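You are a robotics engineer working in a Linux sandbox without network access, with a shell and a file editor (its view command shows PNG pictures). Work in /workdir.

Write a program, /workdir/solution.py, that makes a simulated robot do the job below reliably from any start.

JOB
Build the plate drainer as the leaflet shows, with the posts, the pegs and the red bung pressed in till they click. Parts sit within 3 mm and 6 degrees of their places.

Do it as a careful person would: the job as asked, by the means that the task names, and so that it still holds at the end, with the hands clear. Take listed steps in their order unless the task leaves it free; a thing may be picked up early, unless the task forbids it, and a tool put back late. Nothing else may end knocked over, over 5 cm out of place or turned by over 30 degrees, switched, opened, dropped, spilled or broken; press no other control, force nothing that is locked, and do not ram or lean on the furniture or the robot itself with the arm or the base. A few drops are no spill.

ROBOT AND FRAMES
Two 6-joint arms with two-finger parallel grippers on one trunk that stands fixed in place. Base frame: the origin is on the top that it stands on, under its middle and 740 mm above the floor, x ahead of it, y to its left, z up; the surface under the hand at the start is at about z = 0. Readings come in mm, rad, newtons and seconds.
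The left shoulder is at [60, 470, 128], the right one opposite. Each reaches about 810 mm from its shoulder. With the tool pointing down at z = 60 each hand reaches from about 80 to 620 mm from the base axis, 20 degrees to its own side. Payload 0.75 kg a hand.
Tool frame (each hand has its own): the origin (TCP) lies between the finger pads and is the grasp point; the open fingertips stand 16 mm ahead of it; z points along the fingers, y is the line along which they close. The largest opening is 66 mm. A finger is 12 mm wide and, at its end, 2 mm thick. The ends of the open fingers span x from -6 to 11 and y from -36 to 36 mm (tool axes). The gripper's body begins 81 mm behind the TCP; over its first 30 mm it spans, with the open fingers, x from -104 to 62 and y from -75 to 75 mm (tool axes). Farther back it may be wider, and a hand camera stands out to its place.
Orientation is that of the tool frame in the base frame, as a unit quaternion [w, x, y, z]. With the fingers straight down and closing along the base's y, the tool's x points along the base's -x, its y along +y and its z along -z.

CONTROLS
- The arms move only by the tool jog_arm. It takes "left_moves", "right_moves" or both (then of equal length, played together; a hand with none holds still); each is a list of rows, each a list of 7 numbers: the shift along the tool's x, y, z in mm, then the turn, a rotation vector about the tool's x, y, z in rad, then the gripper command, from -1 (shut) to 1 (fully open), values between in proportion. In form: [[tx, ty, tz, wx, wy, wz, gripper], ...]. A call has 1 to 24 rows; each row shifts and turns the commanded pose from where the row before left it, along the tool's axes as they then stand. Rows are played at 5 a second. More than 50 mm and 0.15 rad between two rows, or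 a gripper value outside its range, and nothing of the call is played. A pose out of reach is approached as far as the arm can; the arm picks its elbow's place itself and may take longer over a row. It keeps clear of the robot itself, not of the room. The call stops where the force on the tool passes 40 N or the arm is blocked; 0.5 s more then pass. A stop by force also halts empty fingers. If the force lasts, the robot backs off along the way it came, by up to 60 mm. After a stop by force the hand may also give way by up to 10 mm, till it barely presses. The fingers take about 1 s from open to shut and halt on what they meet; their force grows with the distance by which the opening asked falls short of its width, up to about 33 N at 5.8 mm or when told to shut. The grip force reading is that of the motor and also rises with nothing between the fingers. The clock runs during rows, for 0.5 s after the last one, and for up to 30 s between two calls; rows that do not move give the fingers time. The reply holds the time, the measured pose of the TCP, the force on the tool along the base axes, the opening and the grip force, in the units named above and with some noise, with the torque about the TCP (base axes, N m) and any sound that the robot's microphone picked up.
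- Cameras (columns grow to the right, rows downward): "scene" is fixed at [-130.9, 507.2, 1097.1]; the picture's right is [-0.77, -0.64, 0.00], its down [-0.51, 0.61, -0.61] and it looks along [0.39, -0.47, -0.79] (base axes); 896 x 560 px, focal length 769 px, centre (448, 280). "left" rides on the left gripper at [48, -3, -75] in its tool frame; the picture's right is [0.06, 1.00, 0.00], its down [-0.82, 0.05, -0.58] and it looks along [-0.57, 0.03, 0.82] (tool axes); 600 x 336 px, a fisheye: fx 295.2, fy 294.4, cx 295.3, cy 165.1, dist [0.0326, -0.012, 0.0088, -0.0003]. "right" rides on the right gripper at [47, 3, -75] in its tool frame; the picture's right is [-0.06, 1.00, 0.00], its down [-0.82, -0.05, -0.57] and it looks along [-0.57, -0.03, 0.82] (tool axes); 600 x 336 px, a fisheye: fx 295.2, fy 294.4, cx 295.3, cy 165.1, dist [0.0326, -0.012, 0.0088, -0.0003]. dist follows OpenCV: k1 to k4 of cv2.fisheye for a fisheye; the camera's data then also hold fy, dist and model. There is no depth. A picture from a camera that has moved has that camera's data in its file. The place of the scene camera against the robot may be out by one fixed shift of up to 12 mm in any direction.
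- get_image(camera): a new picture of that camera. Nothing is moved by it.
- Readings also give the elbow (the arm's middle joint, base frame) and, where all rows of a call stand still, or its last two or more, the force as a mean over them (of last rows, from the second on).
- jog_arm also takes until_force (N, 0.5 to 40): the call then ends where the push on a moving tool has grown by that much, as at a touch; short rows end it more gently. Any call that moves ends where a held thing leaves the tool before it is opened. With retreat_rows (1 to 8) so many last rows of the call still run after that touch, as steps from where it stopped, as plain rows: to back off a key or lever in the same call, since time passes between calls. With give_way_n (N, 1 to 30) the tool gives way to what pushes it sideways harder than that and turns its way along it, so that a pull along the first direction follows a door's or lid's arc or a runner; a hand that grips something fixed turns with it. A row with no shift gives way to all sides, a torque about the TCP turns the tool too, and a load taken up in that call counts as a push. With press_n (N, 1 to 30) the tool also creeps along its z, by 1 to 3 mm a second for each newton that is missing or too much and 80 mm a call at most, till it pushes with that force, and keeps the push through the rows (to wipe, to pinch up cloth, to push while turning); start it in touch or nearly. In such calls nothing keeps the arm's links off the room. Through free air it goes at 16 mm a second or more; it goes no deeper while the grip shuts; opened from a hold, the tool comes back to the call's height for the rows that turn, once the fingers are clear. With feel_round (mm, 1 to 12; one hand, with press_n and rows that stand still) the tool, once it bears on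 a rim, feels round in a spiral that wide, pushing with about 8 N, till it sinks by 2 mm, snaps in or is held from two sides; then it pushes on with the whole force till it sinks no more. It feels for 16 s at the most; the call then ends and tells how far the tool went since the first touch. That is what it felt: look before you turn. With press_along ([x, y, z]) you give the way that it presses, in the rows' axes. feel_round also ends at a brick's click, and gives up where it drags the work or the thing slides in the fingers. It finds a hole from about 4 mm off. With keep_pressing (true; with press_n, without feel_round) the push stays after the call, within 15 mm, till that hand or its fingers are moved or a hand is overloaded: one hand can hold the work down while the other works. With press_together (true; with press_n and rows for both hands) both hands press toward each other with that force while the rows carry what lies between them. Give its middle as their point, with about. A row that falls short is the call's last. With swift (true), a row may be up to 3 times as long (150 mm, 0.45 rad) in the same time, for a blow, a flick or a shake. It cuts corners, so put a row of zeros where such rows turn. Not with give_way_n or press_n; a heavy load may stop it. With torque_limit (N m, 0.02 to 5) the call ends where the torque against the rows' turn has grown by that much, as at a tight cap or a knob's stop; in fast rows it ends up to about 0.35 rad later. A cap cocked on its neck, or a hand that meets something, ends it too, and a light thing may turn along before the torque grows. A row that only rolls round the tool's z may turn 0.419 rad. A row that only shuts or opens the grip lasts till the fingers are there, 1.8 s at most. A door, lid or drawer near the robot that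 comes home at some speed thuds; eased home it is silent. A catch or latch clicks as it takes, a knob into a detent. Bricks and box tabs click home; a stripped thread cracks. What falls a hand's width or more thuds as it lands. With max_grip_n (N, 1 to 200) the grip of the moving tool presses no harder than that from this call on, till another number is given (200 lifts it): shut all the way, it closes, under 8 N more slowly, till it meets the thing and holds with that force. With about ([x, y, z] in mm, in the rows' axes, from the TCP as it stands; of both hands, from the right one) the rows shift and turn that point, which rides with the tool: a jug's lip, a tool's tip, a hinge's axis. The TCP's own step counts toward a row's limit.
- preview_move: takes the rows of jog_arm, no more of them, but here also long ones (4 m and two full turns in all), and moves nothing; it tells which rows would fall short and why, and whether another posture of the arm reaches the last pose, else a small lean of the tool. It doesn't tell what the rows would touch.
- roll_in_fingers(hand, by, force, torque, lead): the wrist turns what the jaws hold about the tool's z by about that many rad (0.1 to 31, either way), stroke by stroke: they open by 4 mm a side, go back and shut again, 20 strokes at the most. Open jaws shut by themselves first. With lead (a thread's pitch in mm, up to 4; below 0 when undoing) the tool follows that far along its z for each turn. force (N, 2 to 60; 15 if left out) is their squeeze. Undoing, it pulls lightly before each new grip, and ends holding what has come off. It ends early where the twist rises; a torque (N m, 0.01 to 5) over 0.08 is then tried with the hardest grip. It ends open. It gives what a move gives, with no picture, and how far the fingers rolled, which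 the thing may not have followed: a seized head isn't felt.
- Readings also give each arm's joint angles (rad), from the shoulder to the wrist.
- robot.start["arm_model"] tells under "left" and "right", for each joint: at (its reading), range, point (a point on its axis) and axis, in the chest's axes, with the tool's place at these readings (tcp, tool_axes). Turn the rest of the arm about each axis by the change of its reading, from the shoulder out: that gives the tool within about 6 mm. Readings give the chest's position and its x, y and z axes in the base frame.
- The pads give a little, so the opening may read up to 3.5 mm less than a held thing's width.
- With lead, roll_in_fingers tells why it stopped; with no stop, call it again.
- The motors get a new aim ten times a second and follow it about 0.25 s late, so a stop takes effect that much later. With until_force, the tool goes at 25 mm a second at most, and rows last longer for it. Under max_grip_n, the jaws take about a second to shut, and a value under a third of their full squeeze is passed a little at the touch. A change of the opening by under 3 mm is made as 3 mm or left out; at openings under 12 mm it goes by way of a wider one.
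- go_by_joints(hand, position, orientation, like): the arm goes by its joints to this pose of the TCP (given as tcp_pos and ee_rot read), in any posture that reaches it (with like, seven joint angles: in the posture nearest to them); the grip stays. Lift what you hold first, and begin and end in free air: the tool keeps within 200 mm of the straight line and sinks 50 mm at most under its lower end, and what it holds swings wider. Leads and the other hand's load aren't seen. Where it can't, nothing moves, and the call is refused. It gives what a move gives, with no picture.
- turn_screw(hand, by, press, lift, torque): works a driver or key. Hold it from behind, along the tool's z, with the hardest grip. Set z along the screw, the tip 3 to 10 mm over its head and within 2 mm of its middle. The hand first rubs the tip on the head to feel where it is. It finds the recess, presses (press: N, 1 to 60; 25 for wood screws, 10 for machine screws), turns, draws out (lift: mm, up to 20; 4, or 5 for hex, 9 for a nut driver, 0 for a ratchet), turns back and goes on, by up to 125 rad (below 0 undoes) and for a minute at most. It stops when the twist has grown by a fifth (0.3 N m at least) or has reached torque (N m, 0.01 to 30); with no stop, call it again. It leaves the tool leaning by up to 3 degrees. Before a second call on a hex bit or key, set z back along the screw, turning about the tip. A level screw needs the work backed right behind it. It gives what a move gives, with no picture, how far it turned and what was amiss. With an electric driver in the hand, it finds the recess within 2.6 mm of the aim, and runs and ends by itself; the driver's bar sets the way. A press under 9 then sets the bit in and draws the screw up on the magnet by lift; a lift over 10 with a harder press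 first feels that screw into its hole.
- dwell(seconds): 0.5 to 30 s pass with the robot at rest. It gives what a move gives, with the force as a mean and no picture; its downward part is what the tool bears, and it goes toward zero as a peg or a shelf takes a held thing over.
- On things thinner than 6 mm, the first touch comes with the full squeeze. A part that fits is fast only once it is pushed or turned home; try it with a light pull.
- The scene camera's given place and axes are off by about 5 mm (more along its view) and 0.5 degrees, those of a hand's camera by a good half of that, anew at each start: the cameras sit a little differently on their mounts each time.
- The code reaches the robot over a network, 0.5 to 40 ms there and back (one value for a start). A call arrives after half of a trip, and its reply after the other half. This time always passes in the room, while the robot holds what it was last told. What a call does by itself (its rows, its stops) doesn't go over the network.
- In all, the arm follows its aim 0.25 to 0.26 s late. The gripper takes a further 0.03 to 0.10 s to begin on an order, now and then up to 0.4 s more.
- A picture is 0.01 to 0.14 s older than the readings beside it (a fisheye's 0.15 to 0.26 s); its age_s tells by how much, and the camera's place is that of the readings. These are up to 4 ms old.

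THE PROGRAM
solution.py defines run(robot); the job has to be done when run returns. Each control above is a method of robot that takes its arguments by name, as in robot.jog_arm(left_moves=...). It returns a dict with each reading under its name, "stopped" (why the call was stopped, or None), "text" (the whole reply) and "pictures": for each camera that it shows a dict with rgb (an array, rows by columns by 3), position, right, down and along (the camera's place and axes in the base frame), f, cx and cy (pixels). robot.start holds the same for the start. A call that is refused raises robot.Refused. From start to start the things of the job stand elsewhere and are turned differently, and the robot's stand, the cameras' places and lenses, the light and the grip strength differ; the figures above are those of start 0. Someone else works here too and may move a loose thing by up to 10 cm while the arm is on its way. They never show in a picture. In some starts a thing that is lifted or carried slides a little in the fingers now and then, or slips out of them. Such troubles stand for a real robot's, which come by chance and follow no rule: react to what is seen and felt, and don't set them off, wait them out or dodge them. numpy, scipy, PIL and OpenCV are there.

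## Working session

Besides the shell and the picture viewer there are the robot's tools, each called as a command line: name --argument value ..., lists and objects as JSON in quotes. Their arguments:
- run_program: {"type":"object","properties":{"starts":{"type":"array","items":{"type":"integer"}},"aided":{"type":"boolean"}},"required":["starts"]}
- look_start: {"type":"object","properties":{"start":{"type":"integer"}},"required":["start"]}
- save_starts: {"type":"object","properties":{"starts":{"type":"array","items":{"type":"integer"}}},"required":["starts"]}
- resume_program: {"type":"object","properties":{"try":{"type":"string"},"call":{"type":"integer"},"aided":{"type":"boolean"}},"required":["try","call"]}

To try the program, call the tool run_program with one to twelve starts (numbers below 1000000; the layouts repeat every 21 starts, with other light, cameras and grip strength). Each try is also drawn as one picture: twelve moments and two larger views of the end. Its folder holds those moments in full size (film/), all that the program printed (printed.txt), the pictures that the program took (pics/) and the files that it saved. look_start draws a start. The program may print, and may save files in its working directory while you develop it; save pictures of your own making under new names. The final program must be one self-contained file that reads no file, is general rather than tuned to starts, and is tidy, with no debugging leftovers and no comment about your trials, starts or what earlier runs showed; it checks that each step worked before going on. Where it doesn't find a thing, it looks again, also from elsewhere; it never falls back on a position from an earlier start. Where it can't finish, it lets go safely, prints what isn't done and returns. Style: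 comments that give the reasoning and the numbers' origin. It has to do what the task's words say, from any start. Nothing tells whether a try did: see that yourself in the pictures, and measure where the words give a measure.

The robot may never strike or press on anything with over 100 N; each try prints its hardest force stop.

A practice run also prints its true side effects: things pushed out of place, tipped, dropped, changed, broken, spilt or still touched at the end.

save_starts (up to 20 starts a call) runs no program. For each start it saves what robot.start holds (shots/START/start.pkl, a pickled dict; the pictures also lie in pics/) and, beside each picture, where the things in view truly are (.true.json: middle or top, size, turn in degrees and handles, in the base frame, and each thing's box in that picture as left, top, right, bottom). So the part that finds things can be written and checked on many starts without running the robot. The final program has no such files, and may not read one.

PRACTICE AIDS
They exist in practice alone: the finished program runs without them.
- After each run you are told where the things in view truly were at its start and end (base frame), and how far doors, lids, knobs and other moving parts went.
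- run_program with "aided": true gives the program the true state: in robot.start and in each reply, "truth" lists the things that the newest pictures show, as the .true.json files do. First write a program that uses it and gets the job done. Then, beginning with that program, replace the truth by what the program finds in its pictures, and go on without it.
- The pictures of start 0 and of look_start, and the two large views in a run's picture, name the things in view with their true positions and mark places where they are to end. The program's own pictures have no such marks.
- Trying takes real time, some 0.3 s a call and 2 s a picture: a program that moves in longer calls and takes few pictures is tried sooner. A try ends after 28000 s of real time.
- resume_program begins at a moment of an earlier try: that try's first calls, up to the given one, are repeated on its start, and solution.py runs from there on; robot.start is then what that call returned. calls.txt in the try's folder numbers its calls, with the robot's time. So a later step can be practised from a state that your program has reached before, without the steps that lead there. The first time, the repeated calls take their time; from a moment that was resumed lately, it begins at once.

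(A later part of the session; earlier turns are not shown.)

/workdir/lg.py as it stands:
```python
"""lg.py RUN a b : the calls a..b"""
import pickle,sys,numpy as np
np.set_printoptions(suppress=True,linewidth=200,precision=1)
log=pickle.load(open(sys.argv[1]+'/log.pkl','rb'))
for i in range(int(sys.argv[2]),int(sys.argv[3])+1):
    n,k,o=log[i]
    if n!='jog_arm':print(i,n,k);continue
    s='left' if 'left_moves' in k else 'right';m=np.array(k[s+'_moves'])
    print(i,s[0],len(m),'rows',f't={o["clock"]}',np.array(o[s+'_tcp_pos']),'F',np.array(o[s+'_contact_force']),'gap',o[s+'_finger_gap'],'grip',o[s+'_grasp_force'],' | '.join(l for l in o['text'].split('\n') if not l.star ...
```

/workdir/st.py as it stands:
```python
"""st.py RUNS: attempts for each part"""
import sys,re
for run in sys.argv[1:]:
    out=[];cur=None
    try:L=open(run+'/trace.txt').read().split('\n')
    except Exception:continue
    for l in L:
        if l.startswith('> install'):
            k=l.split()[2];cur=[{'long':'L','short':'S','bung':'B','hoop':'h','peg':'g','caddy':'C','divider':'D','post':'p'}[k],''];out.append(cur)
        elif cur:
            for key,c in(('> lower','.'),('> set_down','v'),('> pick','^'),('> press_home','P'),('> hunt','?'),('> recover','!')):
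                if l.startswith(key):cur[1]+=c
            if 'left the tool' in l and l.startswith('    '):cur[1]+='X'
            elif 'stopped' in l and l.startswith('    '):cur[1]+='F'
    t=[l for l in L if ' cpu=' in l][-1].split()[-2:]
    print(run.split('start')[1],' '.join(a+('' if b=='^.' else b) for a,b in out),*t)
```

run_program --starts '[72,73,74,75,76,77,78,79,80,81,82,83]'

```text
start 72: the program ran to its end; ended at 1019 s after 823 calls; force stops 0; side effects: none; picture: runs/015_start72/film.png
truly, at the start (base frame, mm): drainer base middle [399.0, -172.0, 16.0], turned -97.0 degrees; plate hoop middle [324.0, 186.0, 52.0], turned -106.0 degrees; plate hoop middle [315.0, 158.0, 52.0], turned -106.0 degrees; plate hoop middle [307.0, 129.0, 52.0], turned -106.0 degrees; plate hoop middle [298.0, 100.0, 52.0], turned -106.0 degrees; plate hoop middle [290.0, 71.0, 52.0], turned -106.0 degrees; plate hoop middle [282.0, 42.0, 52.0], turned -106.0 degrees; spoon caddy middle [550.0, -492.0, 43.0], turned 77.0 degrees; caddy divider middle [332.0, 215.0, 81.0], turned -16.0 degrees; long rail middle [146.0, -11.0, 5.0], turned -81.0 degrees; short rail middle [427.0, 168.0, 5.0], turned -95.0 degrees; long rail middle [229.0, -230.0, 5.0], turned -90.0 degrees; short rail middle [600.0, 150.0, 5.0], turned 68.0 degrees; drain bung middle [235.0, 333.0, 13.0], turned -41.0 degrees; corner post middle [291.0, -433.0, 60.0], turned -82.0 degrees; corner post middle [297.0, -477.0, 60.0], turned -82.0 degrees
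truly, at the end (base frame, mm): drainer base middle [398.0, -172.0, 16.0], turned -97.0 degrees; plate hoop middle [394.0, -204.0, 56.0], turned -97.0 degrees; plate hoop middle [397.0, -180.0, 56.0], turned -97.0 degrees; plate hoop middle [400.0, -154.0, 56.0], turned -97.0 degrees; plate hoop middle [404.0, -126.0, 56.0], turned -97.0 degrees; plate hoop middle [407.0, -102.0, 56.0], turned -97.0 degrees; plate hoop middle [410.0, -76.0, 56.0], turned -97.0 degrees; spoon caddy middle [356.0, -256.0, 51.0], turned 83.0 degrees; caddy divider middle [357.0, -256.0, 61.0], turned -97.0 degrees; long rail middle [482.0, -182.0, 103.0], turned 83.0 degrees; short rail middle [415.0, -39.0, 113.0], turned 173.0 degrees; long rail middle [316.0, -161.0, 103.0], turned -97.0 degrees; short rail middle [381.0, -305.0, 113.0], turned -7.0 degrees; drain bung middle [414.0, -44.0, 22.0], turned -172.0 degrees; corner post middle [332.0, -28.0, 66.0], turned 49.0 degrees; corner post middle [465.0, -315.0, 66.0], turned -51.0 degrees
real 1834 rss 179 cpu 96

start 73: the program ran to its end; ended at 1095 s after 832 calls; force stops 0; side effects: none; picture: runs/015_start73/film.png
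truly, at the start (base frame, mm): drainer base middle [378.0, -185.0, 16.0], turned -92.0 degrees; plate hoop middle [284.0, 157.0, 52.0], turned -89.0 degrees; plate hoop middle [285.0, 127.0, 52.0], turned -89.0 degrees; plate hoop middle [285.0, 97.0, 52.0], turned -89.0 degrees; plate hoop middle [286.0, 67.0, 52.0], turned -89.0 degrees; plate hoop middle [286.0, 37.0, 52.0], turned -89.0 degrees; plate hoop middle [286.0, 7.0, 52.0], turned -89.0 degrees; spoon caddy middle [505.0, -480.0, 43.0], turned -145.0 degrees; caddy divider middle [284.0, 187.0, 81.0], turned 1.0 degrees; long rail middle [99.0, 36.0, 5.0], turned -82.0 degrees; short rail middle [556.0, 183.0, 5.0], turned -174.0 degrees; long rail middle [122.0, -261.0, 5.0], turned -39.0 degrees; short rail middle [514.0, -82.0, 5.0], turned 91.0 degrees; drain bung middle [573.0, 237.0, 13.0], turned 173.0 degrees; corner post middle [328.0, -385.0, 60.0], turned -93.0 degrees; corner post middle [325.0, -430.0, 60.0], turned -93.0 degrees
truly, at the end (base frame, mm): drainer base middle [378.0, -186.0, 16.0], turned -92.0 degrees; plate hoop middle [377.0, -220.0, 56.0], turned -92.0 degrees; plate hoop middle [377.0, -194.0, 56.0], turned -92.0 degrees; plate hoop middle [378.0, -168.0, 56.0], turned -91.0 degrees; plate hoop middle [379.0, -142.0, 56.0], turned -92.0 degrees; plate hoop middle [379.0, -116.0, 56.0], turned -92.0 degrees; plate hoop middle [380.0, -89.0, 56.0], turned -92.0 degrees; spoon caddy middle [344.0, -275.0, 51.0], turned 88.0 degrees; caddy divider middle [344.0, -275.0, 61.0], turned -92.0 degrees; long rail middle [294.0, -184.0, 103.0], turned -92.0 degrees; short rail middle [382.0, -53.0, 113.0], turned 178.0 degrees; long rail middle [462.0, -189.0, 103.0],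 turned -92.0 degrees; short rail middle [374.0, -319.0, 113.0], turned -2.0 degrees; drain bung middle [381.0, -58.0, 22.0], turned 107.0 degrees; corner post middle [458.0, -322.0, 66.0], turned -137.0 degrees; corner post middle [297.0, -50.0, 66.0], turned 73.0 degrees
real 1867 rss 182 cpu 98

start 74: the program ran to its end; ended at 1006 s after 784 calls; force stops 0; side effects: none; picture: runs/015_start74/film.png
truly, at the start (base frame, mm): drainer base middle [386.0, -181.0, 16.0], turned -89.0 degrees; plate hoop middle [225.0, 185.0, 52.0], turned -75.0 degrees; plate hoop middle [232.0, 156.0, 52.0], turned -75.0 degrees; plate hoop middle [240.0, 127.0, 52.0], turned -75.0 degrees; plate hoop middle [247.0, 98.0, 52.0], turned -75.0 degrees; plate hoop middle [255.0, 69.0, 52.0], turned -75.0 degrees; plate hoop middle [262.0, 40.0, 52.0], turned -75.0 degrees; spoon caddy middle [504.0, -497.0, 43.0], turned -41.0 degrees; caddy divider middle [217.0, 214.0, 81.0], turned 15.0 degrees; long rail middle [122.0, -205.0, 5.0], turned 66.0 degrees; short rail middle [146.0, 294.0, 5.0], turned 12.0 degrees; long rail middle [247.0, -337.0, 5.0], turned -89.0 degrees; short rail middle [455.0, 180.0, 5.0], turned 75.0 degrees; drain bung middle [369.0, 52.0, 13.0], turned -137.0 degrees; corner post middle [307.0, -433.0, 60.0], turned -85.0 degrees; corner post middle [311.0, -478.0, 60.0], turned -85.0 degrees
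truly, at the end (base frame, mm): drainer base middle [385.0, -181.0, 16.0], turned -89.0 degrees; plate hoop middle [385.0, -215.0, 56.0], turned -89.0 degrees; plate hoop middle [385.0, -189.0, 56.0], turned -90.0 degrees; plate hoop middle [384.0, -163.0, 56.0], turned -89.0 degrees; plate hoop middle [384.0, -137.0, 56.0], turned -89.0 degrees; plate hoop middle [384.0, -110.0, 56.0], turned -89.0 degrees; plate hoop middle [383.0, -85.0, 56.0], turned -89.0 degrees; spoon caddy middle [355.0, -270.0, 51.0], turned -89.0 degrees; caddy divider middle [355.0, -270.0, 61.0], turned 90.0 degrees; long rail middle [469.0, -179.0, 103.0], turned 91.0 degrees; short rail middle [386.0, -315.0, 113.0], turned -179.0 degrees; long rail middle [301.0, -182.0, 103.0], turned -89.0 degrees; short rail middle [383.0, -46.0, 113.0], turned 1.0 degrees; drain bung middle [383.0, -53.0, 22.0], turned -170.0 degrees; corner post middle [471.0, -314.0, 66.0], turned 121.0 degrees; corner post middle [467.0, -46.0, 66.0], turned -134.0 degrees
real 1747 rss 180 cpu 95

start 75: the program ran to its end; ended at 1022 s after 775 calls; force stops 0; side effects: none; picture: runs/015_start75/film.png
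truly, at the start (base frame, mm): drainer base middle [368.0, -169.0, 16.0], turned -89.0 degrees; plate hoop middle [328.0, 175.0, 52.0], turned -87.0 degrees; plate hoop middle [330.0, 145.0, 52.0], turned -87.0 degrees; plate hoop middle [332.0, 115.0, 52.0], turned -87.0 degrees; plate hoop middle [334.0, 85.0, 52.0], turned -87.0 degrees; plate hoop middle [335.0, 55.0, 52.0], turned -87.0 degrees; plate hoop middle [337.0, 25.0, 52.0], turned -87.0 degrees; spoon caddy middle [388.0, -457.0, 43.0], turned 131.0 degrees; caddy divider middle [327.0, 205.0, 81.0], turned 3.0 degrees; long rail middle [237.0, -53.0, 5.0], turned -91.0 degrees; short rail middle [433.0, 108.0, 5.0], turned -98.0 degrees; long rail middle [87.0, -214.0, 5.0], turned -105.0 degrees; short rail middle [504.0, 17.0, 5.0], turned 86.0 degrees; drain bung middle [227.0, 145.0, 13.0], turned -133.0 degrees; corner post middle [255.0, -402.0, 60.0], turned -106.0 degrees; corner post middle [242.0, -445.0, 60.0], turned -106.0 degrees
truly, at the end (base frame, mm): drainer base middle [370.0, -165.0, 16.0], turned -89.0 degrees; plate hoop middle [371.0, -200.0, 56.0], turned -89.0 degrees; plate hoop middle [370.0, -173.0, 56.0], turned -89.0 degrees; plate hoop middle [369.0, -148.0, 56.0], turned -89.0 degrees; plate hoop middle [369.0, -120.0, 56.0], turned -89.0 degrees; plate hoop middle [369.0, -95.0, 56.0], turned -89.0 degrees; plate hoop middle [368.0, -70.0, 56.0], turned -89.0 degrees; spoon caddy middle [341.0, -255.0, 51.0], turned 91.0 degrees; caddy divider middle [341.0, -255.0, 61.0], turned -89.0 degrees; long rail middle [286.0, -167.0, 103.0], turned -89.0 degrees; short rail middle [367.0, -31.0, 113.0], turned 1.0 degrees; long rail middle [454.0, -164.0, 103.0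], turned 91.0 degrees; short rail middle [372.0, -299.0, 113.0], turned 1.0 degrees; drain bung middle [367.0, -38.0, 22.0], turned 144.0 degrees; corner post middle [457.0, -298.0, 66.0], turned -119.0 degrees; corner post middle [283.0, -33.0, 66.0], turned -135.0 degrees
real 1820 rss 181 cpu 94

start 76: the program ran to its end; ended at 1836 s after 1217 calls; force stops 0; side effects: none; picture: runs/015_start76/film.png
truly, at the start (base frame, mm): drainer base middle [398.0, -159.0, 16.0], turned -83.0 degrees; plate hoop middle [313.0, 199.0, 52.0], turned -90.0 degrees; plate hoop middle [313.0, 169.0, 52.0], turned -90.0 degrees; plate hoop middle [313.0, 139.0, 52.0], turned -90.0 degrees; plate hoop middle [312.0, 109.0, 52.0], turned -90.0 degrees; plate hoop middle [312.0, 79.0, 52.0], turned -90.0 degrees; plate hoop middle [312.0, 49.0, 52.0], turned -90.0 degrees; spoon caddy middle [475.0, -406.0, 43.0], turned -172.0 degrees; caddy divider middle [313.0, 229.0, 81.0], turned 0.0 degrees; long rail middle [186.0, 33.0, 5.0], turned 78.0 degrees; short rail middle [461.0, 116.0, 5.0], turned -92.0 degrees; long rail middle [205.0, -325.0, 5.0], turned -96.0 degrees; short rail middle [602.0, 137.0, 5.0], turned -12.0 degrees; drain bung middle [402.0, 116.0, 13.0], turned -135.0 degrees; corner post middle [292.0, -368.0, 60.0], turned -99.0 degrees; corner post middle [285.0, -412.0, 60.0], turned -99.0 degrees
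truly, at the end (base frame, mm): drainer base middle [398.0, -159.0, 16.0], turned -83.0 degrees; plate hoop middle [402.0, -193.0, 56.0], turned -84.0 degrees; plate hoop middle [399.0, -165.0, 56.0], turned -83.0 degrees; plate hoop middle [396.0, -141.0, 56.0], turned -84.0 degrees; plate hoop middle [393.0, -115.0, 56.0], turned -84.0 degrees; plate hoop middle [390.0, -89.0, 56.0], turned -83.0 degrees; plate hoop middle [387.0, -64.0, 56.0], turned -84.0 degrees; spoon caddy middle [376.0, -251.0, 51.0], turned 96.0 degrees; caddy divider middle [376.0, -251.0, 61.0], turned 96.0 degrees; long rail middle [482.0, -150.0, 103.0], turned 96.0 degrees; short rail middle [373.0, 277.0, 5.0], turned 156.0 degrees; long rail middle [315.0, -169.0, 103.0], turned -84.0 degrees; short rail middle [602.0, 137.0, 5.0], turned -12.0 degrees; drain bung middle [383.0, -32.0, 22.0], turned -39.0 degrees; corner post middle [299.0, -35.0, 66.0], turned 96.0 degrees; corner post middle [497.0, -283.0, 66.0], turned 156.0 degrees
Fitting a short rail: the base is not where it was seen.
Fitting a short rail: the base can't be found.
Fitting a short rail: the base can't be found.
Fitting a short rail: the left arm stopped in row 6 (left hand): the held thing left the tool; the commanded pose is now the measured one.
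Fitting a short rail: the base can't be found.
Fitting a short rail: the base can't be found.
SKIP short rail Trouble("the base can't be found")
Fitting a short rail: the base can't be found.
Fitting a short rail: the base can't be found.
Fitting a short rail: the base can't be found.
Fitting a short rail: the base can't be found.
Fitting a short rail: the base can't be found.
Fitting a short rail: the base can't be found.
SKIP short rail Trouble("the base can't be found")
real 2868 rss 194 cpu 243

start 77: the program ran to its end; ended at 977 s after 747 calls; force stops 0; side effects: none; picture: runs/015_start77/film.png
truly, at the start (base frame, mm): drainer base middle [419.0, -181.0, 16.0], turned -92.0 degrees; plate hoop middle [333.0, 195.0, 52.0], turned -89.0 degrees; plate hoop middle [333.0, 165.0, 52.0], turned -89.0 degrees; plate hoop middle [334.0, 135.0, 52.0], turned -89.0 degrees; plate hoop middle [335.0, 105.0, 52.0], turned -89.0 degrees; plate hoop middle [336.0, 75.0, 52.0], turned -89.0 degrees; plate hoop middle [336.0, 45.0, 52.0], turned -89.0 degrees; spoon caddy middle [509.0, -481.0, 43.0], turned -71.0 degrees; caddy divider middle [332.0, 225.0, 81.0], turned 1.0 degrees; long rail middle [166.0, -92.0, 5.0], turned -114.0 degrees; short rail middle [455.0, 87.0, 5.0], turned -90.0 degrees; long rail middle [181.0, -388.0, 5.0], turned -89.0 degrees; short rail middle [539.0, 151.0, 5.0], turned -112.0 degrees; drain bung middle [147.0, 142.0, 13.0], turned 5.0 degrees; corner post middle [366.0, -428.0, 60.0], turned -127.0 degrees; corner post middle [339.0, -463.0, 60.0], turned -127.0 degrees
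truly, at the end (base frame, mm): drainer base middle [420.0, -181.0, 16.0], turned -93.0 degrees; plate hoop middle [419.0, -215.0, 56.0], turned -93.0 degrees; plate hoop middle [419.0, -189.0, 56.0], turned -93.0 degrees; plate hoop middle [421.0, -163.0, 56.0], turned -93.0 degrees; plate hoop middle [422.0, -135.0, 56.0], turned -93.0 degrees; plate hoop middle [424.0, -111.0, 56.0], turned -93.0 degrees; plate hoop middle [425.0, -85.0, 56.0], turned -93.0 degrees; spoon caddy middle [384.0, -268.0, 51.0], turned -93.0 degrees; caddy divider middle [384.0, -267.0, 61.0], turned -93.0 degrees; long rail middle [504.0, -185.0, 103.0], turned -93.0 degrees; short rail middle [414.0, -314.0, 113.0], turned 177.0 degrees; long rail middle [337.0, -176.0, 103.0], turned -93.0 degrees; short rail middle [426.0, -46.0, 113.0], turned -3.0 degrees; drain bung middle [426.0, -53.0, 22.0], turned -32.0 degrees; corner post middle [510.0, -51.0, 66.0], turned -2.0 degrees; corner post middle [497.0, -318.0, 66.0], turned 147.0 degrees
Fitting a bung: the bung did not come between the fingers.
real 1678 rss 177 cpu 94

start 78: the program ran to its end; ended at 995 s after 747 calls; force stops 0; side effects: none; picture: runs/015_start78/film.png
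truly, at the start (base frame, mm): drainer base middle [413.0, -154.0, 16.0], turned -89.0 degrees; plate hoop middle [261.0, 210.0, 52.0], turned -82.0 degrees; plate hoop middle [265.0, 180.0, 52.0], turned -82.0 degrees; plate hoop middle [270.0, 150.0, 52.0], turned -82.0 degrees; plate hoop middle [274.0, 120.0, 52.0], turned -82.0 degrees; plate hoop middle [278.0, 91.0, 52.0], turned -82.0 degrees; plate hoop middle [282.0, 61.0, 52.0], turned -82.0 degrees; spoon caddy middle [320.0, -539.0, 43.0], turned -100.0 degrees; caddy divider middle [257.0, 239.0, 81.0], turned 8.0 degrees; long rail middle [112.0, 180.0, 5.0], turned -67.0 degrees; short rail middle [492.0, 145.0, 5.0], turned 91.0 degrees; long rail middle [191.0, -329.0, 5.0], turned 83.0 degrees; short rail middle [619.0, 168.0, 5.0], turned 93.0 degrees; drain bung middle [395.0, 144.0, 13.0], turned 163.0 degrees; corner post middle [372.0, -348.0, 60.0], turned -87.0 degrees; corner post middle [374.0, -393.0, 60.0], turned -87.0 degrees
truly, at the end (base frame, mm): drainer base middle [412.0, -155.0, 16.0], turned -88.0 degrees; plate hoop middle [413.0, -189.0, 56.0], turned -89.0 degrees; plate hoop middle [412.0, -161.0, 56.0], turned -89.0 degrees; plate hoop middle [411.0, -137.0, 56.0], turned -89.0 degrees; plate hoop middle [411.0, -111.0, 56.0], turned -89.0 degrees; plate hoop middle [410.0, -84.0, 56.0], turned -88.0 degrees; spoon caddy middle [383.0, -246.0, 51.0], turned -88.0 degrees; caddy divider middle [384.0, -246.0, 61.0], turned 92.0 degrees; long rail middle [328.0, -158.0, 103.0], turned -88.0 degrees; short rail middle [409.0, -21.0, 113.0], turned -178.0 degrees; long rail middle [496.0, -153.0, 103.0], turned -88.0 degrees; short rail middle [416.0, -289.0, 113.0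], turned 2.0 degrees; drain bung middle [408.0, -27.0, 22.0], turned 153.0 degrees; corner post middle [332.0, -291.0, 66.0], turned -30.0 degrees; corner post middle [499.0, -287.0, 66.0], turned 167.0 degrees; corner post middle [324.0, -23.0, 66.0], turned -44.0 degrees
Fitting a short rail: the short rail did not come between the fingers.
Fitting a short rail: the short rail is not where it was seen.
real 1748 rss 179 cpu 92

start 79: the program ran to its end; ended at 1148 s after 922 calls; force stops 0; side effects: none; picture: runs/015_start79/film.png
truly, at the start (base frame, mm): drainer base middle [393.0, -195.0, 16.0], turned -93.0 degrees; plate hoop middle [356.0, 181.0, 52.0], turned -92.0 degrees; plate hoop middle [355.0, 151.0, 52.0], turned -92.0 degrees; plate hoop middle [353.0, 121.0, 52.0], turned -92.0 degrees; plate hoop middle [352.0, 91.0, 52.0], turned -92.0 degrees; plate hoop middle [351.0, 61.0, 52.0], turned -92.0 degrees; plate hoop middle [350.0, 31.0, 52.0], turned -92.0 degrees; spoon caddy middle [531.0, -538.0, 43.0], turned -114.0 degrees; caddy divider middle [357.0, 211.0, 81.0], turned -2.0 degrees; long rail middle [199.0, -5.0, 5.0], turned -84.0 degrees; short rail middle [448.0, 236.0, 5.0], turned 94.0 degrees; long rail middle [121.0, -195.0, 5.0], turned 100.0 degrees; short rail middle [629.0, 145.0, 5.0], turned 39.0 degrees; drain bung middle [234.0, 179.0, 13.0], turned 42.0 degrees; corner post middle [303.0, -429.0, 60.0], turned -89.0 degrees; corner post middle [304.0, -474.0, 60.0], turned -89.0 degrees
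truly, at the end (base frame, mm): drainer base middle [392.0, -196.0, 16.0], turned -93.0 degrees; plate hoop middle [392.0, -204.0, 56.0], turned -93.0 degrees; plate hoop middle [393.0, -178.0, 56.0], turned -93.0 degrees; plate hoop middle [394.0, -152.0, 56.0], turned -93.0 degrees; plate hoop middle [395.0, -126.0, 56.0], turned -93.0 degrees; plate hoop middle [404.0, -123.0, 49.0], turned -93.0 degrees; plate hoop middle [397.0, -98.0, 56.0], turned -93.0 degrees; spoon caddy middle [355.0, -285.0, 51.0], turned -93.0 degrees; caddy divider middle [354.0, -286.0, 61.0], turned 87.0 degrees; long rail middle [476.0, -200.0, 103.0], turned -93.0 degrees; short rail middle [399.0, -63.0, 113.0], turned -3.0 degrees; long rail middle [308.0, -191.0, 103.0], turned 87.0 degrees; short rail middle [386.0, -329.0, 113.0], turned 177.0 degrees; drain bung middle [398.0, -68.0, 22.0], turned -47.0 degrees; corner post middle [315.0, -58.0, 66.0], turned -17.0 degrees; corner post middle [483.0, -66.0, 66.0], turned -138.0 degrees
Fitting a hoop: the hoop is not in its seat.
Fitting a hoop: the hoop is out of reach.
Fitting a hoop: the hoop is out of reach.
Fitting a hoop: the hoop is out of reach.
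Fitting a hoop: the hoop is out of reach.
Fitting a hoop: the hoop is out of reach.
Fitting a hoop: the hoop is out of reach.
SKIP hoop Trouble('the hoop is out of reach')
real 1947 rss 182 cpu 99

start 80: the program ran to its end; ended at 868 s after 657 calls; force stops 0; side effects: pr long1 is still touched; picture: runs/015_start80/film.png
truly, at the start (base frame, mm): drainer base middle [371.0, -162.0, 16.0], turned -92.0 degrees; plate hoop middle [316.0, 196.0, 52.0], turned -88.0 degrees; plate hoop middle [317.0, 166.0, 52.0], turned -88.0 degrees; plate hoop middle [318.0, 136.0, 52.0], turned -88.0 degrees; plate hoop middle [319.0, 106.0, 52.0], turned -88.0 degrees; plate hoop middle [320.0, 76.0, 52.0], turned -88.0 degrees; plate hoop middle [321.0, 46.0, 52.0], turned -88.0 degrees; spoon caddy middle [458.0, -428.0, 43.0], turned -87.0 degrees; caddy divider middle [315.0, 226.0, 81.0], turned 2.0 degrees; long rail middle [113.0, -245.0, 5.0], turned 107.0 degrees; short rail middle [450.0, 157.0, 5.0], turned -87.0 degrees; long rail middle [217.0, -372.0, 5.0], turned -97.0 degrees; short rail middle [642.0, 155.0, 5.0], turned 144.0 degrees; drain bung middle [167.0, 114.0, 13.0], turned -1.0 degrees; corner post middle [282.0, -365.0, 60.0], turned -86.0 degrees; corner post middle [286.0, -410.0, 60.0], turned -86.0 degrees
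truly, at the end (base frame, mm): drainer base middle [373.0, -159.0, 16.0], turned -92.0 degrees; plate hoop middle [371.0, -194.0, 56.0], turned -92.0 degrees; plate hoop middle [373.0, -167.0, 56.0], turned -93.0 degrees; plate hoop middle [374.0, -141.0, 56.0], turned -92.0 degrees; plate hoop middle [375.0, -115.0, 56.0], turned -92.0 degrees; plate hoop middle [375.0, -89.0, 56.0], turned -92.0 degrees; plate hoop middle [377.0, -63.0, 56.0], turned -92.0 degrees; spoon caddy middle [338.0, -247.0, 51.0], turned -92.0 degrees; caddy divider middle [338.0, -246.0, 61.0], turned -92.0 degrees; long rail middle [113.0, -245.0, 5.0], turned 107.0 degrees; short rail middle [450.0, 157.0, 5.0], turned -87.0 degrees; long rail middle [285.0, -369.0, 259.0], turned -154.0 degrees; short rail middle [642.0, 155.0, 5.0], turned 144.0 degrees; drain bung middle [378.0, -31.0, 22.0], turned -31.0 degrees; corner post middle [283.0, -290.0, 66.0], turned 164.0 degrees; corner post middle [294.0, -22.0, 66.0], turned 28.0 degrees
Fitting a long rail: the right arm finds no free way.
Fitting a long rail: the right arm finds no free way.
Fitting a long rail: the right arm finds no free way.
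Fitting a long rail: the right arm finds no free way.
Fitting a long rail: the right arm finds no free way.
Fitting a long rail: the right arm finds no free way.
SKIP long rail Trouble('the right arm finds no free way')
real 1502 rss 182 cpu 92

start 81: the program ran to its end; ended at 1036 s after 781 calls; force stops 0; side effects: none; picture: runs/015_start81/film.png
truly, at the start (base frame, mm): drainer base middle [387.0, -252.0, 16.0], turned -89.0 degrees; plate hoop middle [317.0, 111.0, 52.0], turned -91.0 degrees; plate hoop middle [317.0, 81.0, 52.0], turned -91.0 degrees; plate hoop middle [317.0, 51.0, 52.0], turned -91.0 degrees; plate hoop middle [317.0, 21.0, 52.0], turned -91.0 degrees; plate hoop middle [316.0, -9.0, 52.0], turned -91.0 degrees; plate hoop middle [316.0, -39.0, 52.0], turned -90.0 degrees; spoon caddy middle [393.0, -544.0, 43.0], turned -15.0 degrees; caddy divider middle [318.0, 141.0, 81.0], turned -1.0 degrees; long rail middle [212.0, -164.0, 5.0], turned -83.0 degrees; short rail middle [436.0, 66.0, 5.0], turned -106.0 degrees; long rail middle [76.0, -253.0, 5.0], turned 124.0 degrees; short rail middle [531.0, 92.0, 5.0], turned 111.0 degrees; drain bung middle [201.0, 108.0, 13.0], turned -51.0 degrees; corner post middle [207.0, -502.0, 60.0], turned -53.0 degrees; corner post middle [234.0, -538.0, 60.0], turned -53.0 degrees
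truly, at the end (base frame, mm): drainer base middle [386.0, -252.0, 16.0], turned -89.0 degrees; plate hoop middle [387.0, -286.0, 56.0], turned -89.0 degrees; plate hoop middle [386.0, -260.0, 56.0], turned 91.0 degrees; plate hoop middle [386.0, -234.0, 56.0], turned -89.0 degrees; plate hoop middle [386.0, -208.0, 56.0], turned -89.0 degrees; plate hoop middle [385.0, -182.0, 56.0], turned -89.0 degrees; plate hoop middle [384.0, -156.0, 56.0], turned 91.0 degrees; spoon caddy middle [355.0, -344.0, 51.0], turned -89.0 degrees; caddy divider middle [355.0, -344.0, 61.0], turned 91.0 degrees; long rail middle [470.0, -251.0, 103.0], turned 91.0 degrees; short rail middle [383.0, -118.0, 113.0], turned -179.0 degrees; long rail middle [302.0, -254.0, 103.0], turned -89.0 degrees; short rail middle [388.0, -386.0, 113.0], turned 1.0 degrees; drain bung middle [384.0, -124.0, 22.0], turned -78.0 degrees; corner post middle [305.0, -388.0, 66.0], turned 1.0 degrees; corner post middle [300.0, -120.0, 66.0], turned 49.0 degrees
Fitting a bung: the bung did not come between the fingers.
real 1800 rss 184 cpu 85

start 82: the program ran to its end; ended at 1441 s after 1066 calls; force stops 0; side effects: none; picture: runs/015_start82/film.png
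truly, at the start (base frame, mm): drainer base middle [409.0, -186.0, 16.0], turned -84.0 degrees; plate hoop middle [320.0, 204.0, 52.0], turned -91.0 degrees; plate hoop middle [320.0, 174.0, 52.0], turned -91.0 degrees; plate hoop middle [319.0, 144.0, 52.0], turned -91.0 degrees; plate hoop middle [319.0, 114.0, 52.0], turned -91.0 degrees; plate hoop middle [318.0, 84.0, 52.0], turned -91.0 degrees; plate hoop middle [318.0, 54.0, 52.0], turned -91.0 degrees; spoon caddy middle [461.0, -416.0, 43.0], turned 120.0 degrees; caddy divider middle [321.0, 234.0, 81.0], turned -1.0 degrees; long rail middle [143.0, -108.0, 5.0], turned -89.0 degrees; short rail middle [614.0, 184.0, 5.0], turned -71.0 degrees; long rail middle [216.0, -303.0, 5.0], turned -87.0 degrees; short rail middle [537.0, 148.0, 5.0], turned -95.0 degrees; drain bung middle [450.0, 93.0, 13.0], turned -154.0 degrees; corner post middle [276.0, -382.0, 60.0], turned -89.0 degrees; corner post middle [277.0, -427.0, 60.0], turned -89.0 degrees
truly, at the end (base frame, mm): drainer base middle [409.0, -188.0, 16.0], turned -85.0 degrees; plate hoop middle [412.0, -220.0, 56.0], turned -84.0 degrees; plate hoop middle [409.0, -196.0, 56.0], turned -85.0 degrees; plate hoop middle [407.0, -170.0, 56.0], turned -85.0 degrees; plate hoop middle [404.0, -144.0, 56.0], turned -85.0 degrees; plate hoop middle [402.0, -118.0, 56.0], turned -85.0 degrees; plate hoop middle [399.0, -93.0, 56.0], turned -85.0 degrees; spoon caddy middle [386.0, -280.0, 51.0], turned 96.0 degrees; caddy divider middle [385.0, -281.0, 61.0], turned 96.0 degrees; long rail middle [492.0, -181.0, 103.0], turned -85.0 degrees; short rail middle [246.0, -338.0, 5.0], turned 60.0 degrees; long rail middle [325.0, -197.0, 103.0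], turned -85.0 degrees; short rail middle [395.0, -54.0, 113.0], turned 5.0 degrees; drain bung middle [396.0, -61.0, 22.0], turned -174.0 degrees; corner post middle [505.0, -314.0, 66.0], turned -54.0 degrees; corner post middle [338.0, -330.0, 66.0], turned -39.0 degrees
Fitting a divider: the base is not where it was seen.
Fitting a divider: the base is not where it was seen.
Fitting a short rail: the base is not where it was seen.
Fitting a short rail: the base can't be found.
Fitting a short rail: the base can't be found.
Fitting a short rail: the base can't be found.
Fitting a short rail: the right arm stopped in row 20 (right hand): the held thing left the tool; the commanded pose is now the measured one.
Fitting a short rail: the base can't be found.
SKIP short rail Trouble("the base can't be found")
real 2392 rss 192 cpu 177

start 83: the program ran to its end; ended at 2550 s after 1722 calls; force stops 0; side effects: none; picture: runs/015_start83/film.png
truly, at the start (base frame, mm): drainer base middle [395.0, -194.0, 16.0], turned -89.0 degrees; plate hoop middle [352.0, 174.0, 52.0], turned -93.0 degrees; plate hoop middle [350.0, 144.0, 52.0], turned -93.0 degrees; plate hoop middle [349.0, 114.0, 52.0], turned -93.0 degrees; plate hoop middle [348.0, 84.0, 52.0], turned -93.0 degrees; plate hoop middle [346.0, 54.0, 52.0], turned -93.0 degrees; plate hoop middle [345.0, 24.0, 52.0], turned -93.0 degrees; spoon caddy middle [542.0, -516.0, 43.0], turned -4.0 degrees; caddy divider middle [353.0, 204.0, 81.0], turned -3.0 degrees; long rail middle [239.0, -109.0, 5.0], turned -96.0 degrees; short rail middle [454.0, 152.0, 5.0], turned -89.0 degrees; long rail middle [128.0, -127.0, 5.0], turned -109.0 degrees; short rail middle [622.0, 151.0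, 5.0], turned 140.0 degrees; drain bung middle [148.0, 240.0, 13.0], turned -26.0 degrees; corner post middle [239.0, -400.0, 60.0], turned -87.0 degrees; corner post middle [242.0, -445.0, 60.0], turned -87.0 degrees
truly, at the end (base frame, mm): drainer base middle [386.0, -197.0, 16.0], turned -87.0 degrees; plate hoop middle [388.0, -229.0, 56.0], turned -87.0 degrees; plate hoop middle [387.0, -204.0, 56.0], turned -87.0 degrees; plate hoop middle [386.0, -179.0, 56.0], turned -87.0 degrees; plate hoop middle [384.0, -153.0, 56.0], turned -87.0 degrees; plate hoop middle [383.0, -127.0, 56.0], turned -87.0 degrees; plate hoop middle [381.0, -101.0, 56.0], turned 93.0 degrees; spoon caddy middle [360.0, -287.0, 51.0], turned -87.0 degrees; caddy divider middle [359.0, -288.0, 61.0], turned 94.0 degrees; long rail middle [470.0, -191.0, 103.0], turned -87.0 degrees; short rail middle [454.0, 152.0, 5.0], turned -89.0 degrees; long rail middle [407.0, -223.0, 108.0], turned -149.0 degrees; short rail middle [622.0, 151.0, 5.0], turned 140.0 degrees; drain bung middle [379.0, -69.0, 22.0], turned 103.0 degrees; corner post middle [310.0, -335.0, 66.0], turned -31.0 degrees; corner post middle [478.0, -326.0, 66.0], turned 152.0 degrees
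Fitting a divider: the base is not where it was seen.
Fitting a long rail: the long rail does not go in.
Fitting a long rail: the base can't be found.
Fitting a long rail: the base can't be found.
Fitting a long rail: the base can't be found.
Fitting a long rail: the base can't be found.
Fitting a long rail: the base can't be found.
SKIP long rail Trouble("the base can't be found")
Fitting a short rail: the base can't be found.
Fitting a short rail: the base can't be found.
Fitting a short rail: the base can't be found.
Fitting a short rail: the base can't be found.
Fitting a short rail: the base can't be found.
Fitting a short rail: the base can't be found.
SKIP short rail Trouble("the base can't be found")
Fitting a short rail: the base can't be found.
Fitting a short rail: the base can't be found.
Fitting a short rail: the base can't be found.
Fitting a short rail: the base can't be found.
Fitting a short rail: the base can't be found.
Fitting a short rail: the base can't be found.
SKIP short rail Trouble("the base can't be found")
real 4376 rss 198 cpu 351
```

```bash
cd /workdir; python3 st.py runs/015*; for r in 76 82 83; do echo == $r; grep -B14 -m1 "base is not where" runs/015_start$r/trace.txt | cut -c1-140; done
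```

```text
72 B h h h h^... h h g^.. g C D^^... p p p p L L S S^v.^. t=1013.4 cpu=96
73 B h h h h^.... h h^.... g g C D^^. p p p p L L S S^v.^. t=1088.8 cpu=98
74 B h h h h^.... h h g g C D^^. p p p p L L S S^v.^. t=1000.8 cpu=94
75 B h h h h h h g g^.. C D^^. p p p p L L S S^v.^. t=1016.8 cpu=94
76 B h h h h h h^.... g g C D^^.. p p p p L L S^.!?!?!?X!?!?! S?!?!?!?!?!?! t=1830.7 cpu=243
77 B^!^. h h h h h h g g C D^^. p p p p L L S S^v.^. t=971.4 cpu=93
78 B h h h h h h g g C D^^. p p p p L L S^!^!?^. S^v.^. t=989.5 cpu=91
79 B h h^....!?^. h h^... h h!!!!!! g^.. g C^.. D^^... p p p p L L S S^v.^. t=1143.4 cpu=99
80 B h^... h h h h h g g C D^^. p p p p L^!!!!!! t=860.0 cpu=91
81 B^!^. h h h h h h g g C D^^.. p p p p L L S S^v.^. t=1031.1 cpu=85
82 B^.. h h^... h h h h g g C^.. D^^!?!?. p p p p L L S^v.^. S^v.^.!?!?!?!?X!?! t=1435.7 cpu=177
83 B^v.^. h h h h h h^.. g g C D^^!?. p p p p L L^............!?!?!?!?!?X! S?!?!?!?!?!?! S?!?!?!?!?!?! t=2544.2 cpu=351
== 76
    732 [ 0.1  0.7 10.3  0.1  0.2 10.3] F [ 1.6 -4.4  3.7] gap 11.8 lag [ 0 -6 10  2 -4 -1] 
    733 [0.1 0.3 3.2 0.1 1.2 3. ] F [ 2.8 -7.5  2.7] gap 11.8 lag [ 0 -7 -4  2  8  0] 
    734 [ 0.5 -0.3  4.7  0.5 -0.5  4.7] F [  7.9 -21.2   2.5] gap 11.8 lag [ -3 -27   1   2  -2  -1] 
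    735 [ 0.4 -0.1  4.9  0.4 -0.1  4.9] F [  5.8 -17.5   1.4] gap 11.8 lag [ -3 -30  12   2  -9   5] 
    736 [0.6 0.1 2.4 0.6 0.  2.4] F [  7.  -19.    2.9] gap 11.8 lag [ -3 -29   9   1  -6   2] 
    737 [-0.  -0.  -1.4 -0.  -0.1 -1.5] F [  7.2 -19.    1.1] gap 11.8 lag [ -2 -29   3   2   0   0] 
    738 [ 0.1  0.3 -2.2  0.1  0.6 -2.2] F [  6.  -17.9   1.8] gap 11.8 lag [ -2 -28   7   1  -2   4] 
    739 [ 0.3 -0.2 -9.2  0.3  0.5 -9.5] F [  7.1 -18.6   1.4] gap 11.8 lag [ -2 -28   4  -3  -1   5] 
    740 [  0.2   0.8 -11.2   0.2   0.6 -11.5] F [  6.1 -15.7   2. ] gap 11.8 lag [ -1 -27  13  -5  -6   3] 
< lower [0.21 0.71 0.65]
> press left 12 -0.04640670021185289 #741 t=946.3 cpu=96
> shows_in short rail short rail 4 #741 t=946.3 cpu=96
   [741] r base n=22 s=0.40 [-0.7 -0.4  0. ] [-0.   0.   0.3] REJECTED
   [741] r base n=23 s=0.45 [-1.   0.5  0. ] [0. 0. 1.] REJECTED
!  shows_in the base is not where it was seen
== 82
> reach_for right divider grasp[4]  #484 t=593.1 cpu=66
   [486] r divider n=54 s=0.75 [-0.5  0.   0.2] [ 0.3 -0.2  0.5] 
< reach_for [ 0.08 -0.33 -0.66  0.    0.   -0.  ]
> fit divider divider  #495 t=609.1 cpu=67
> watch divider  #496 t=614.0 cpu=67
< watch [ 1.41  0.83  0.6  -0.61  1.03  0.82]
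   [498] l base n=31 s=0.36 [-0.5 -0.8 -0.2] [-0.  0. -0.] REJECTED
   [498] l base n=28 s=0.45 [-3.8 -0.4  0. ] [ 0.   0.  -0.8] 
   [498] l caddy n=154 s=0.61 [ 2.6  1.  -0.3] [-0.1  0.2  0.8] 
   [499] r caddy n=50 s=0.82 [ 1.1  1.  -0.1] [ 0.  -0.   0.1] 
   [498] l divider n=85 s=0.74 [ 0.  -3.5 -1.1] [-0.5 -0.1  0. ] 
   [499] r divider n=29 s=0.74 [ 0.1 -0.1  0. ] [0.2 0.2 0.1] 
   [502] l base n=32 s=0.38 [-0.4 -0.8 -0.1] [-0.  0. -0.] REJECTED
   [502] l base n=33 s=0.40 [-0.4 -1.   0. ] [ 0.  -0.  -0.1] REJECTED
!  fit the base is not where it was seen
== 83
> pick left divider grasp[6]  #449 t=583.9 cpu=70
> reach_for left divider grasp[6]  #450 t=586.4 cpu=70
   [452] l stand n=148 s=0.69 [-0.7 -1.9 -0.4] [-0.   0.1 -0. ] 
   [452] l divider n=58 s=0.62 [ 0.4  0.1 -0. ] [-0.   0.1  0.1] 
< reach_for [-0.43  0.63  0.55 -0.01 -0.01  0.  ]
> pick right divider grasp[4]  #461 t=604.1 cpu=71
> reach_for right divider grasp[4]  #461 t=604.1 cpu=71
   [463] r divider n=54 s=0.73 [-0.8  0.2 -0.1] [-0.  -0.4  0.6] 
< reach_for [ 0.11 -0.08 -0.61 -0.   -0.   -0.  ]
> fit divider divider  #472 t=619.9 cpu=71
> watch divider  #474 t=626.2 cpu=71
< watch [ 1.46  0.85  0.56 -0.65  1.04  0.9 ]
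   [476] l base n=53 s=0.44 [-0.4 -0.2 -0. ] [-0.  0.  0.] REJECTED
   [476] l base n=53 s=0.44 [-0.8 -0.3  0. ] [ 0.  -0.  -0.2] REJECTED
!  fit the base is not where it was seen
```

```bash
cd /workdir; for r in 77 81; do echo == $r; sed -n '/install bung/,/> fit bung/p' runs/015_start$r/trace.txt | cut -c1-140; done; echo == 78;  sed -n '/install short rail/,/> fit short/p' runs/015_start78/trace.txt | head -30| cut -c1-140; python3 lg.py runs/015_start77 62 74 | cut -c1-150
```

```text
== 77
> install bung #61 t=113.2 cpu=36
> pick right bung grasp[1]  #61 t=113.2 cpu=36
> reach_for right bung grasp[1]  #62 t=115.7 cpu=36
   [64] r bung n=54 s=0.73 [1.1 1.2 0.6] [0.1 0.  0.6] 
< reach_for [ 1.23  1.54  2.1  -0.    0.01 -0.  ]
!  pick the bung did not come between the fingers
> recover #74 t=130.8 cpu=37
> pick right bung grasp[1]  #76 t=133.2 cpu=37
> reach_for right bung grasp[1]  #76 t=133.2 cpu=37
   [78] r bung n=54 s=0.73 [ 0.1 -1.  -0. ] [-0.  -0.   0.5] 
< reach_for [ 0.38  0.42  2.63 -0.   -0.   -0.  ]
> fit bung bung  #87 t=145.1 cpu=37
== 81
> install bung #61 t=111.8 cpu=31
> pick right bung grasp[1]  #61 t=111.8 cpu=31
> reach_for right bung grasp[1]  #62 t=114.7 cpu=31
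   [64] r bung n=53 s=0.75 [-1.6 -1.1  0.9] [-0.  -0.1  1.1] 
< reach_for [-0.35 -0.2  -0.44 -0.   -0.   -0.  ]
!  pick the bung did not come between the fingers
> recover #73 t=128.8 cpu=31
> pick right bung grasp[1]  #75 t=131.3 cpu=32
> reach_for right bung grasp[1]  #75 t=131.3 cpu=32
   [77] r bung n=52 s=0.74 [-0.2  0.5  0.3] [-0.  -0.   1.7] 
< reach_for [-0.13  0.31 -0.77  0.   -0.   -0.  ]
> fit bung bung  #84 t=141.1 cpu=32
== 78
> install short rail #634 t=836.5 cpu=81
> pick left short rail grasp[5]  #634 t=836.5 cpu=81
> reach_for left short rail grasp[5]  #635 t=840.5 cpu=81
   [638] l short rail n=96 s=0.62 [-0.7 -0.   0.2] [ 0.   0.  -0.2] 
< reach_for [-0.87 -0.5  -0.47 -0.   -0.   -0.  ]
!  pick the short rail did not come between the fingers
> recover #646 t=857.2 cpu=82
> pick left short rail grasp[5]  #648 t=859.7 cpu=83
> reach_for left short rail grasp[5]  #648 t=859.7 cpu=83
   [650] l short rail n=98 s=0.04 [ 0.5 -0.2 -0. ] [-0. -0.  0.] REJECTED
   [650] l short rail n=95 s=0.05 [ 0.9 -0.1 -0. ] [-0.  -0.   0.2] REJECTED
!  reach_for the short rail is not where it was seen
!  pick the short rail is not where it was seen
> recover #651 t=862.8 cpu=83
> hunt short rail #653 t=865.7 cpu=83
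> find short rail  #655 t=869.5 cpu=83
< find True
> confirm short rail  #655 t=869.5 cpu=83
   [656] l short rail n=102 s=0.66 [ 0.8 -0.7  0.2] [-0.  -0.  -0.1] 
< confirm True
> pick left short rail grasp[5]  #657 t=871.8 cpu=84
> reach_for left short rail grasp[5]  #657 t=871.8 cpu=84
   [659] l short rail n=99 s=0.58 [-0.6  0.1  0.2] [ 0.   0.  -0.1] 
< reach_for [ 0.57 -0.49  0.14  0.    0.    0.  ]
> fit short rail short rail  #668 t=887.9 cpu=84
> install short rail #688 t=912.6 cpu=86
> pick left short rail grasp[34]  #688 t=912.6 cpu=88
> reach_for left short rail grasp[34]  #689 t=916.6 cpu=88
   [691] l short rail n=113 s=0.70 [-0.1 -0.   0. ] [ 0.  0. -0.] 
< reach_for [-0.86 -0.51 -0.15 -0.    0.    0.01]
62 r 2 rows t=117.0 [ 290.9 -362.9  273.6] F [-1.1  0.7 -5.3] gap 22.9 grip 0.0 
63 r 17 rows t=120.9 [139.8 132.7  86.8] F [ -1.9 -14.6  -0.9] gap 22.9 grip 0.1 
64 get_image {'camera': 'right'}
65 r 4 rows t=122.4 [144.  143.6  48.3] F [ -2.  -16.6   0. ] gap 22.9 grip 0.2 
66 r 2 rows t=123.3 [144.2 145.7  39.1] F [-1.  -2.2  2.8] gap 22.9 grip 0.1 
67 r 2 rows t=124.2 [143.5 147.5  34.8] F [0.1 1.7 3.4] gap 22.9 grip 0.0 
68 r 2 rows t=125.1 [139.6 147.3  28.1] F [ -2.7 -17.9   0.4] gap 22.9 grip 0.5 
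69 r 2 rows t=126.1 [143.1 149.2  32.6] F [ -2.7 -18.8  -1.4] gap 22.9 grip 0.0 
70 r 2 rows t=127.0 [141.  147.1  28.3] F [-0.1 -3.2  1.3] gap 22.9 grip 0.6 
71 r 2 rows t=128.1 [140.7 147.1  28. ] F [ 1.1 11.5  5. ] gap 18.2 grip 33.4 
72 r 2 rows t=129.2 [142.5 145.9  26.8] F [ -3.  -16.2  -0.6] gap 23.2 grip 0.0 
73 r 5 rows t=130.8 [141.8 133.6  84.1] F [ 1.3  9.7 -3.4] gap 23.2 grip 0.1 
74 r 2 rows t=131.7 [141.8 133.7  84.7] F [ 0.9 10.6 -2.7] gap 23.2 grip 0.0 
```

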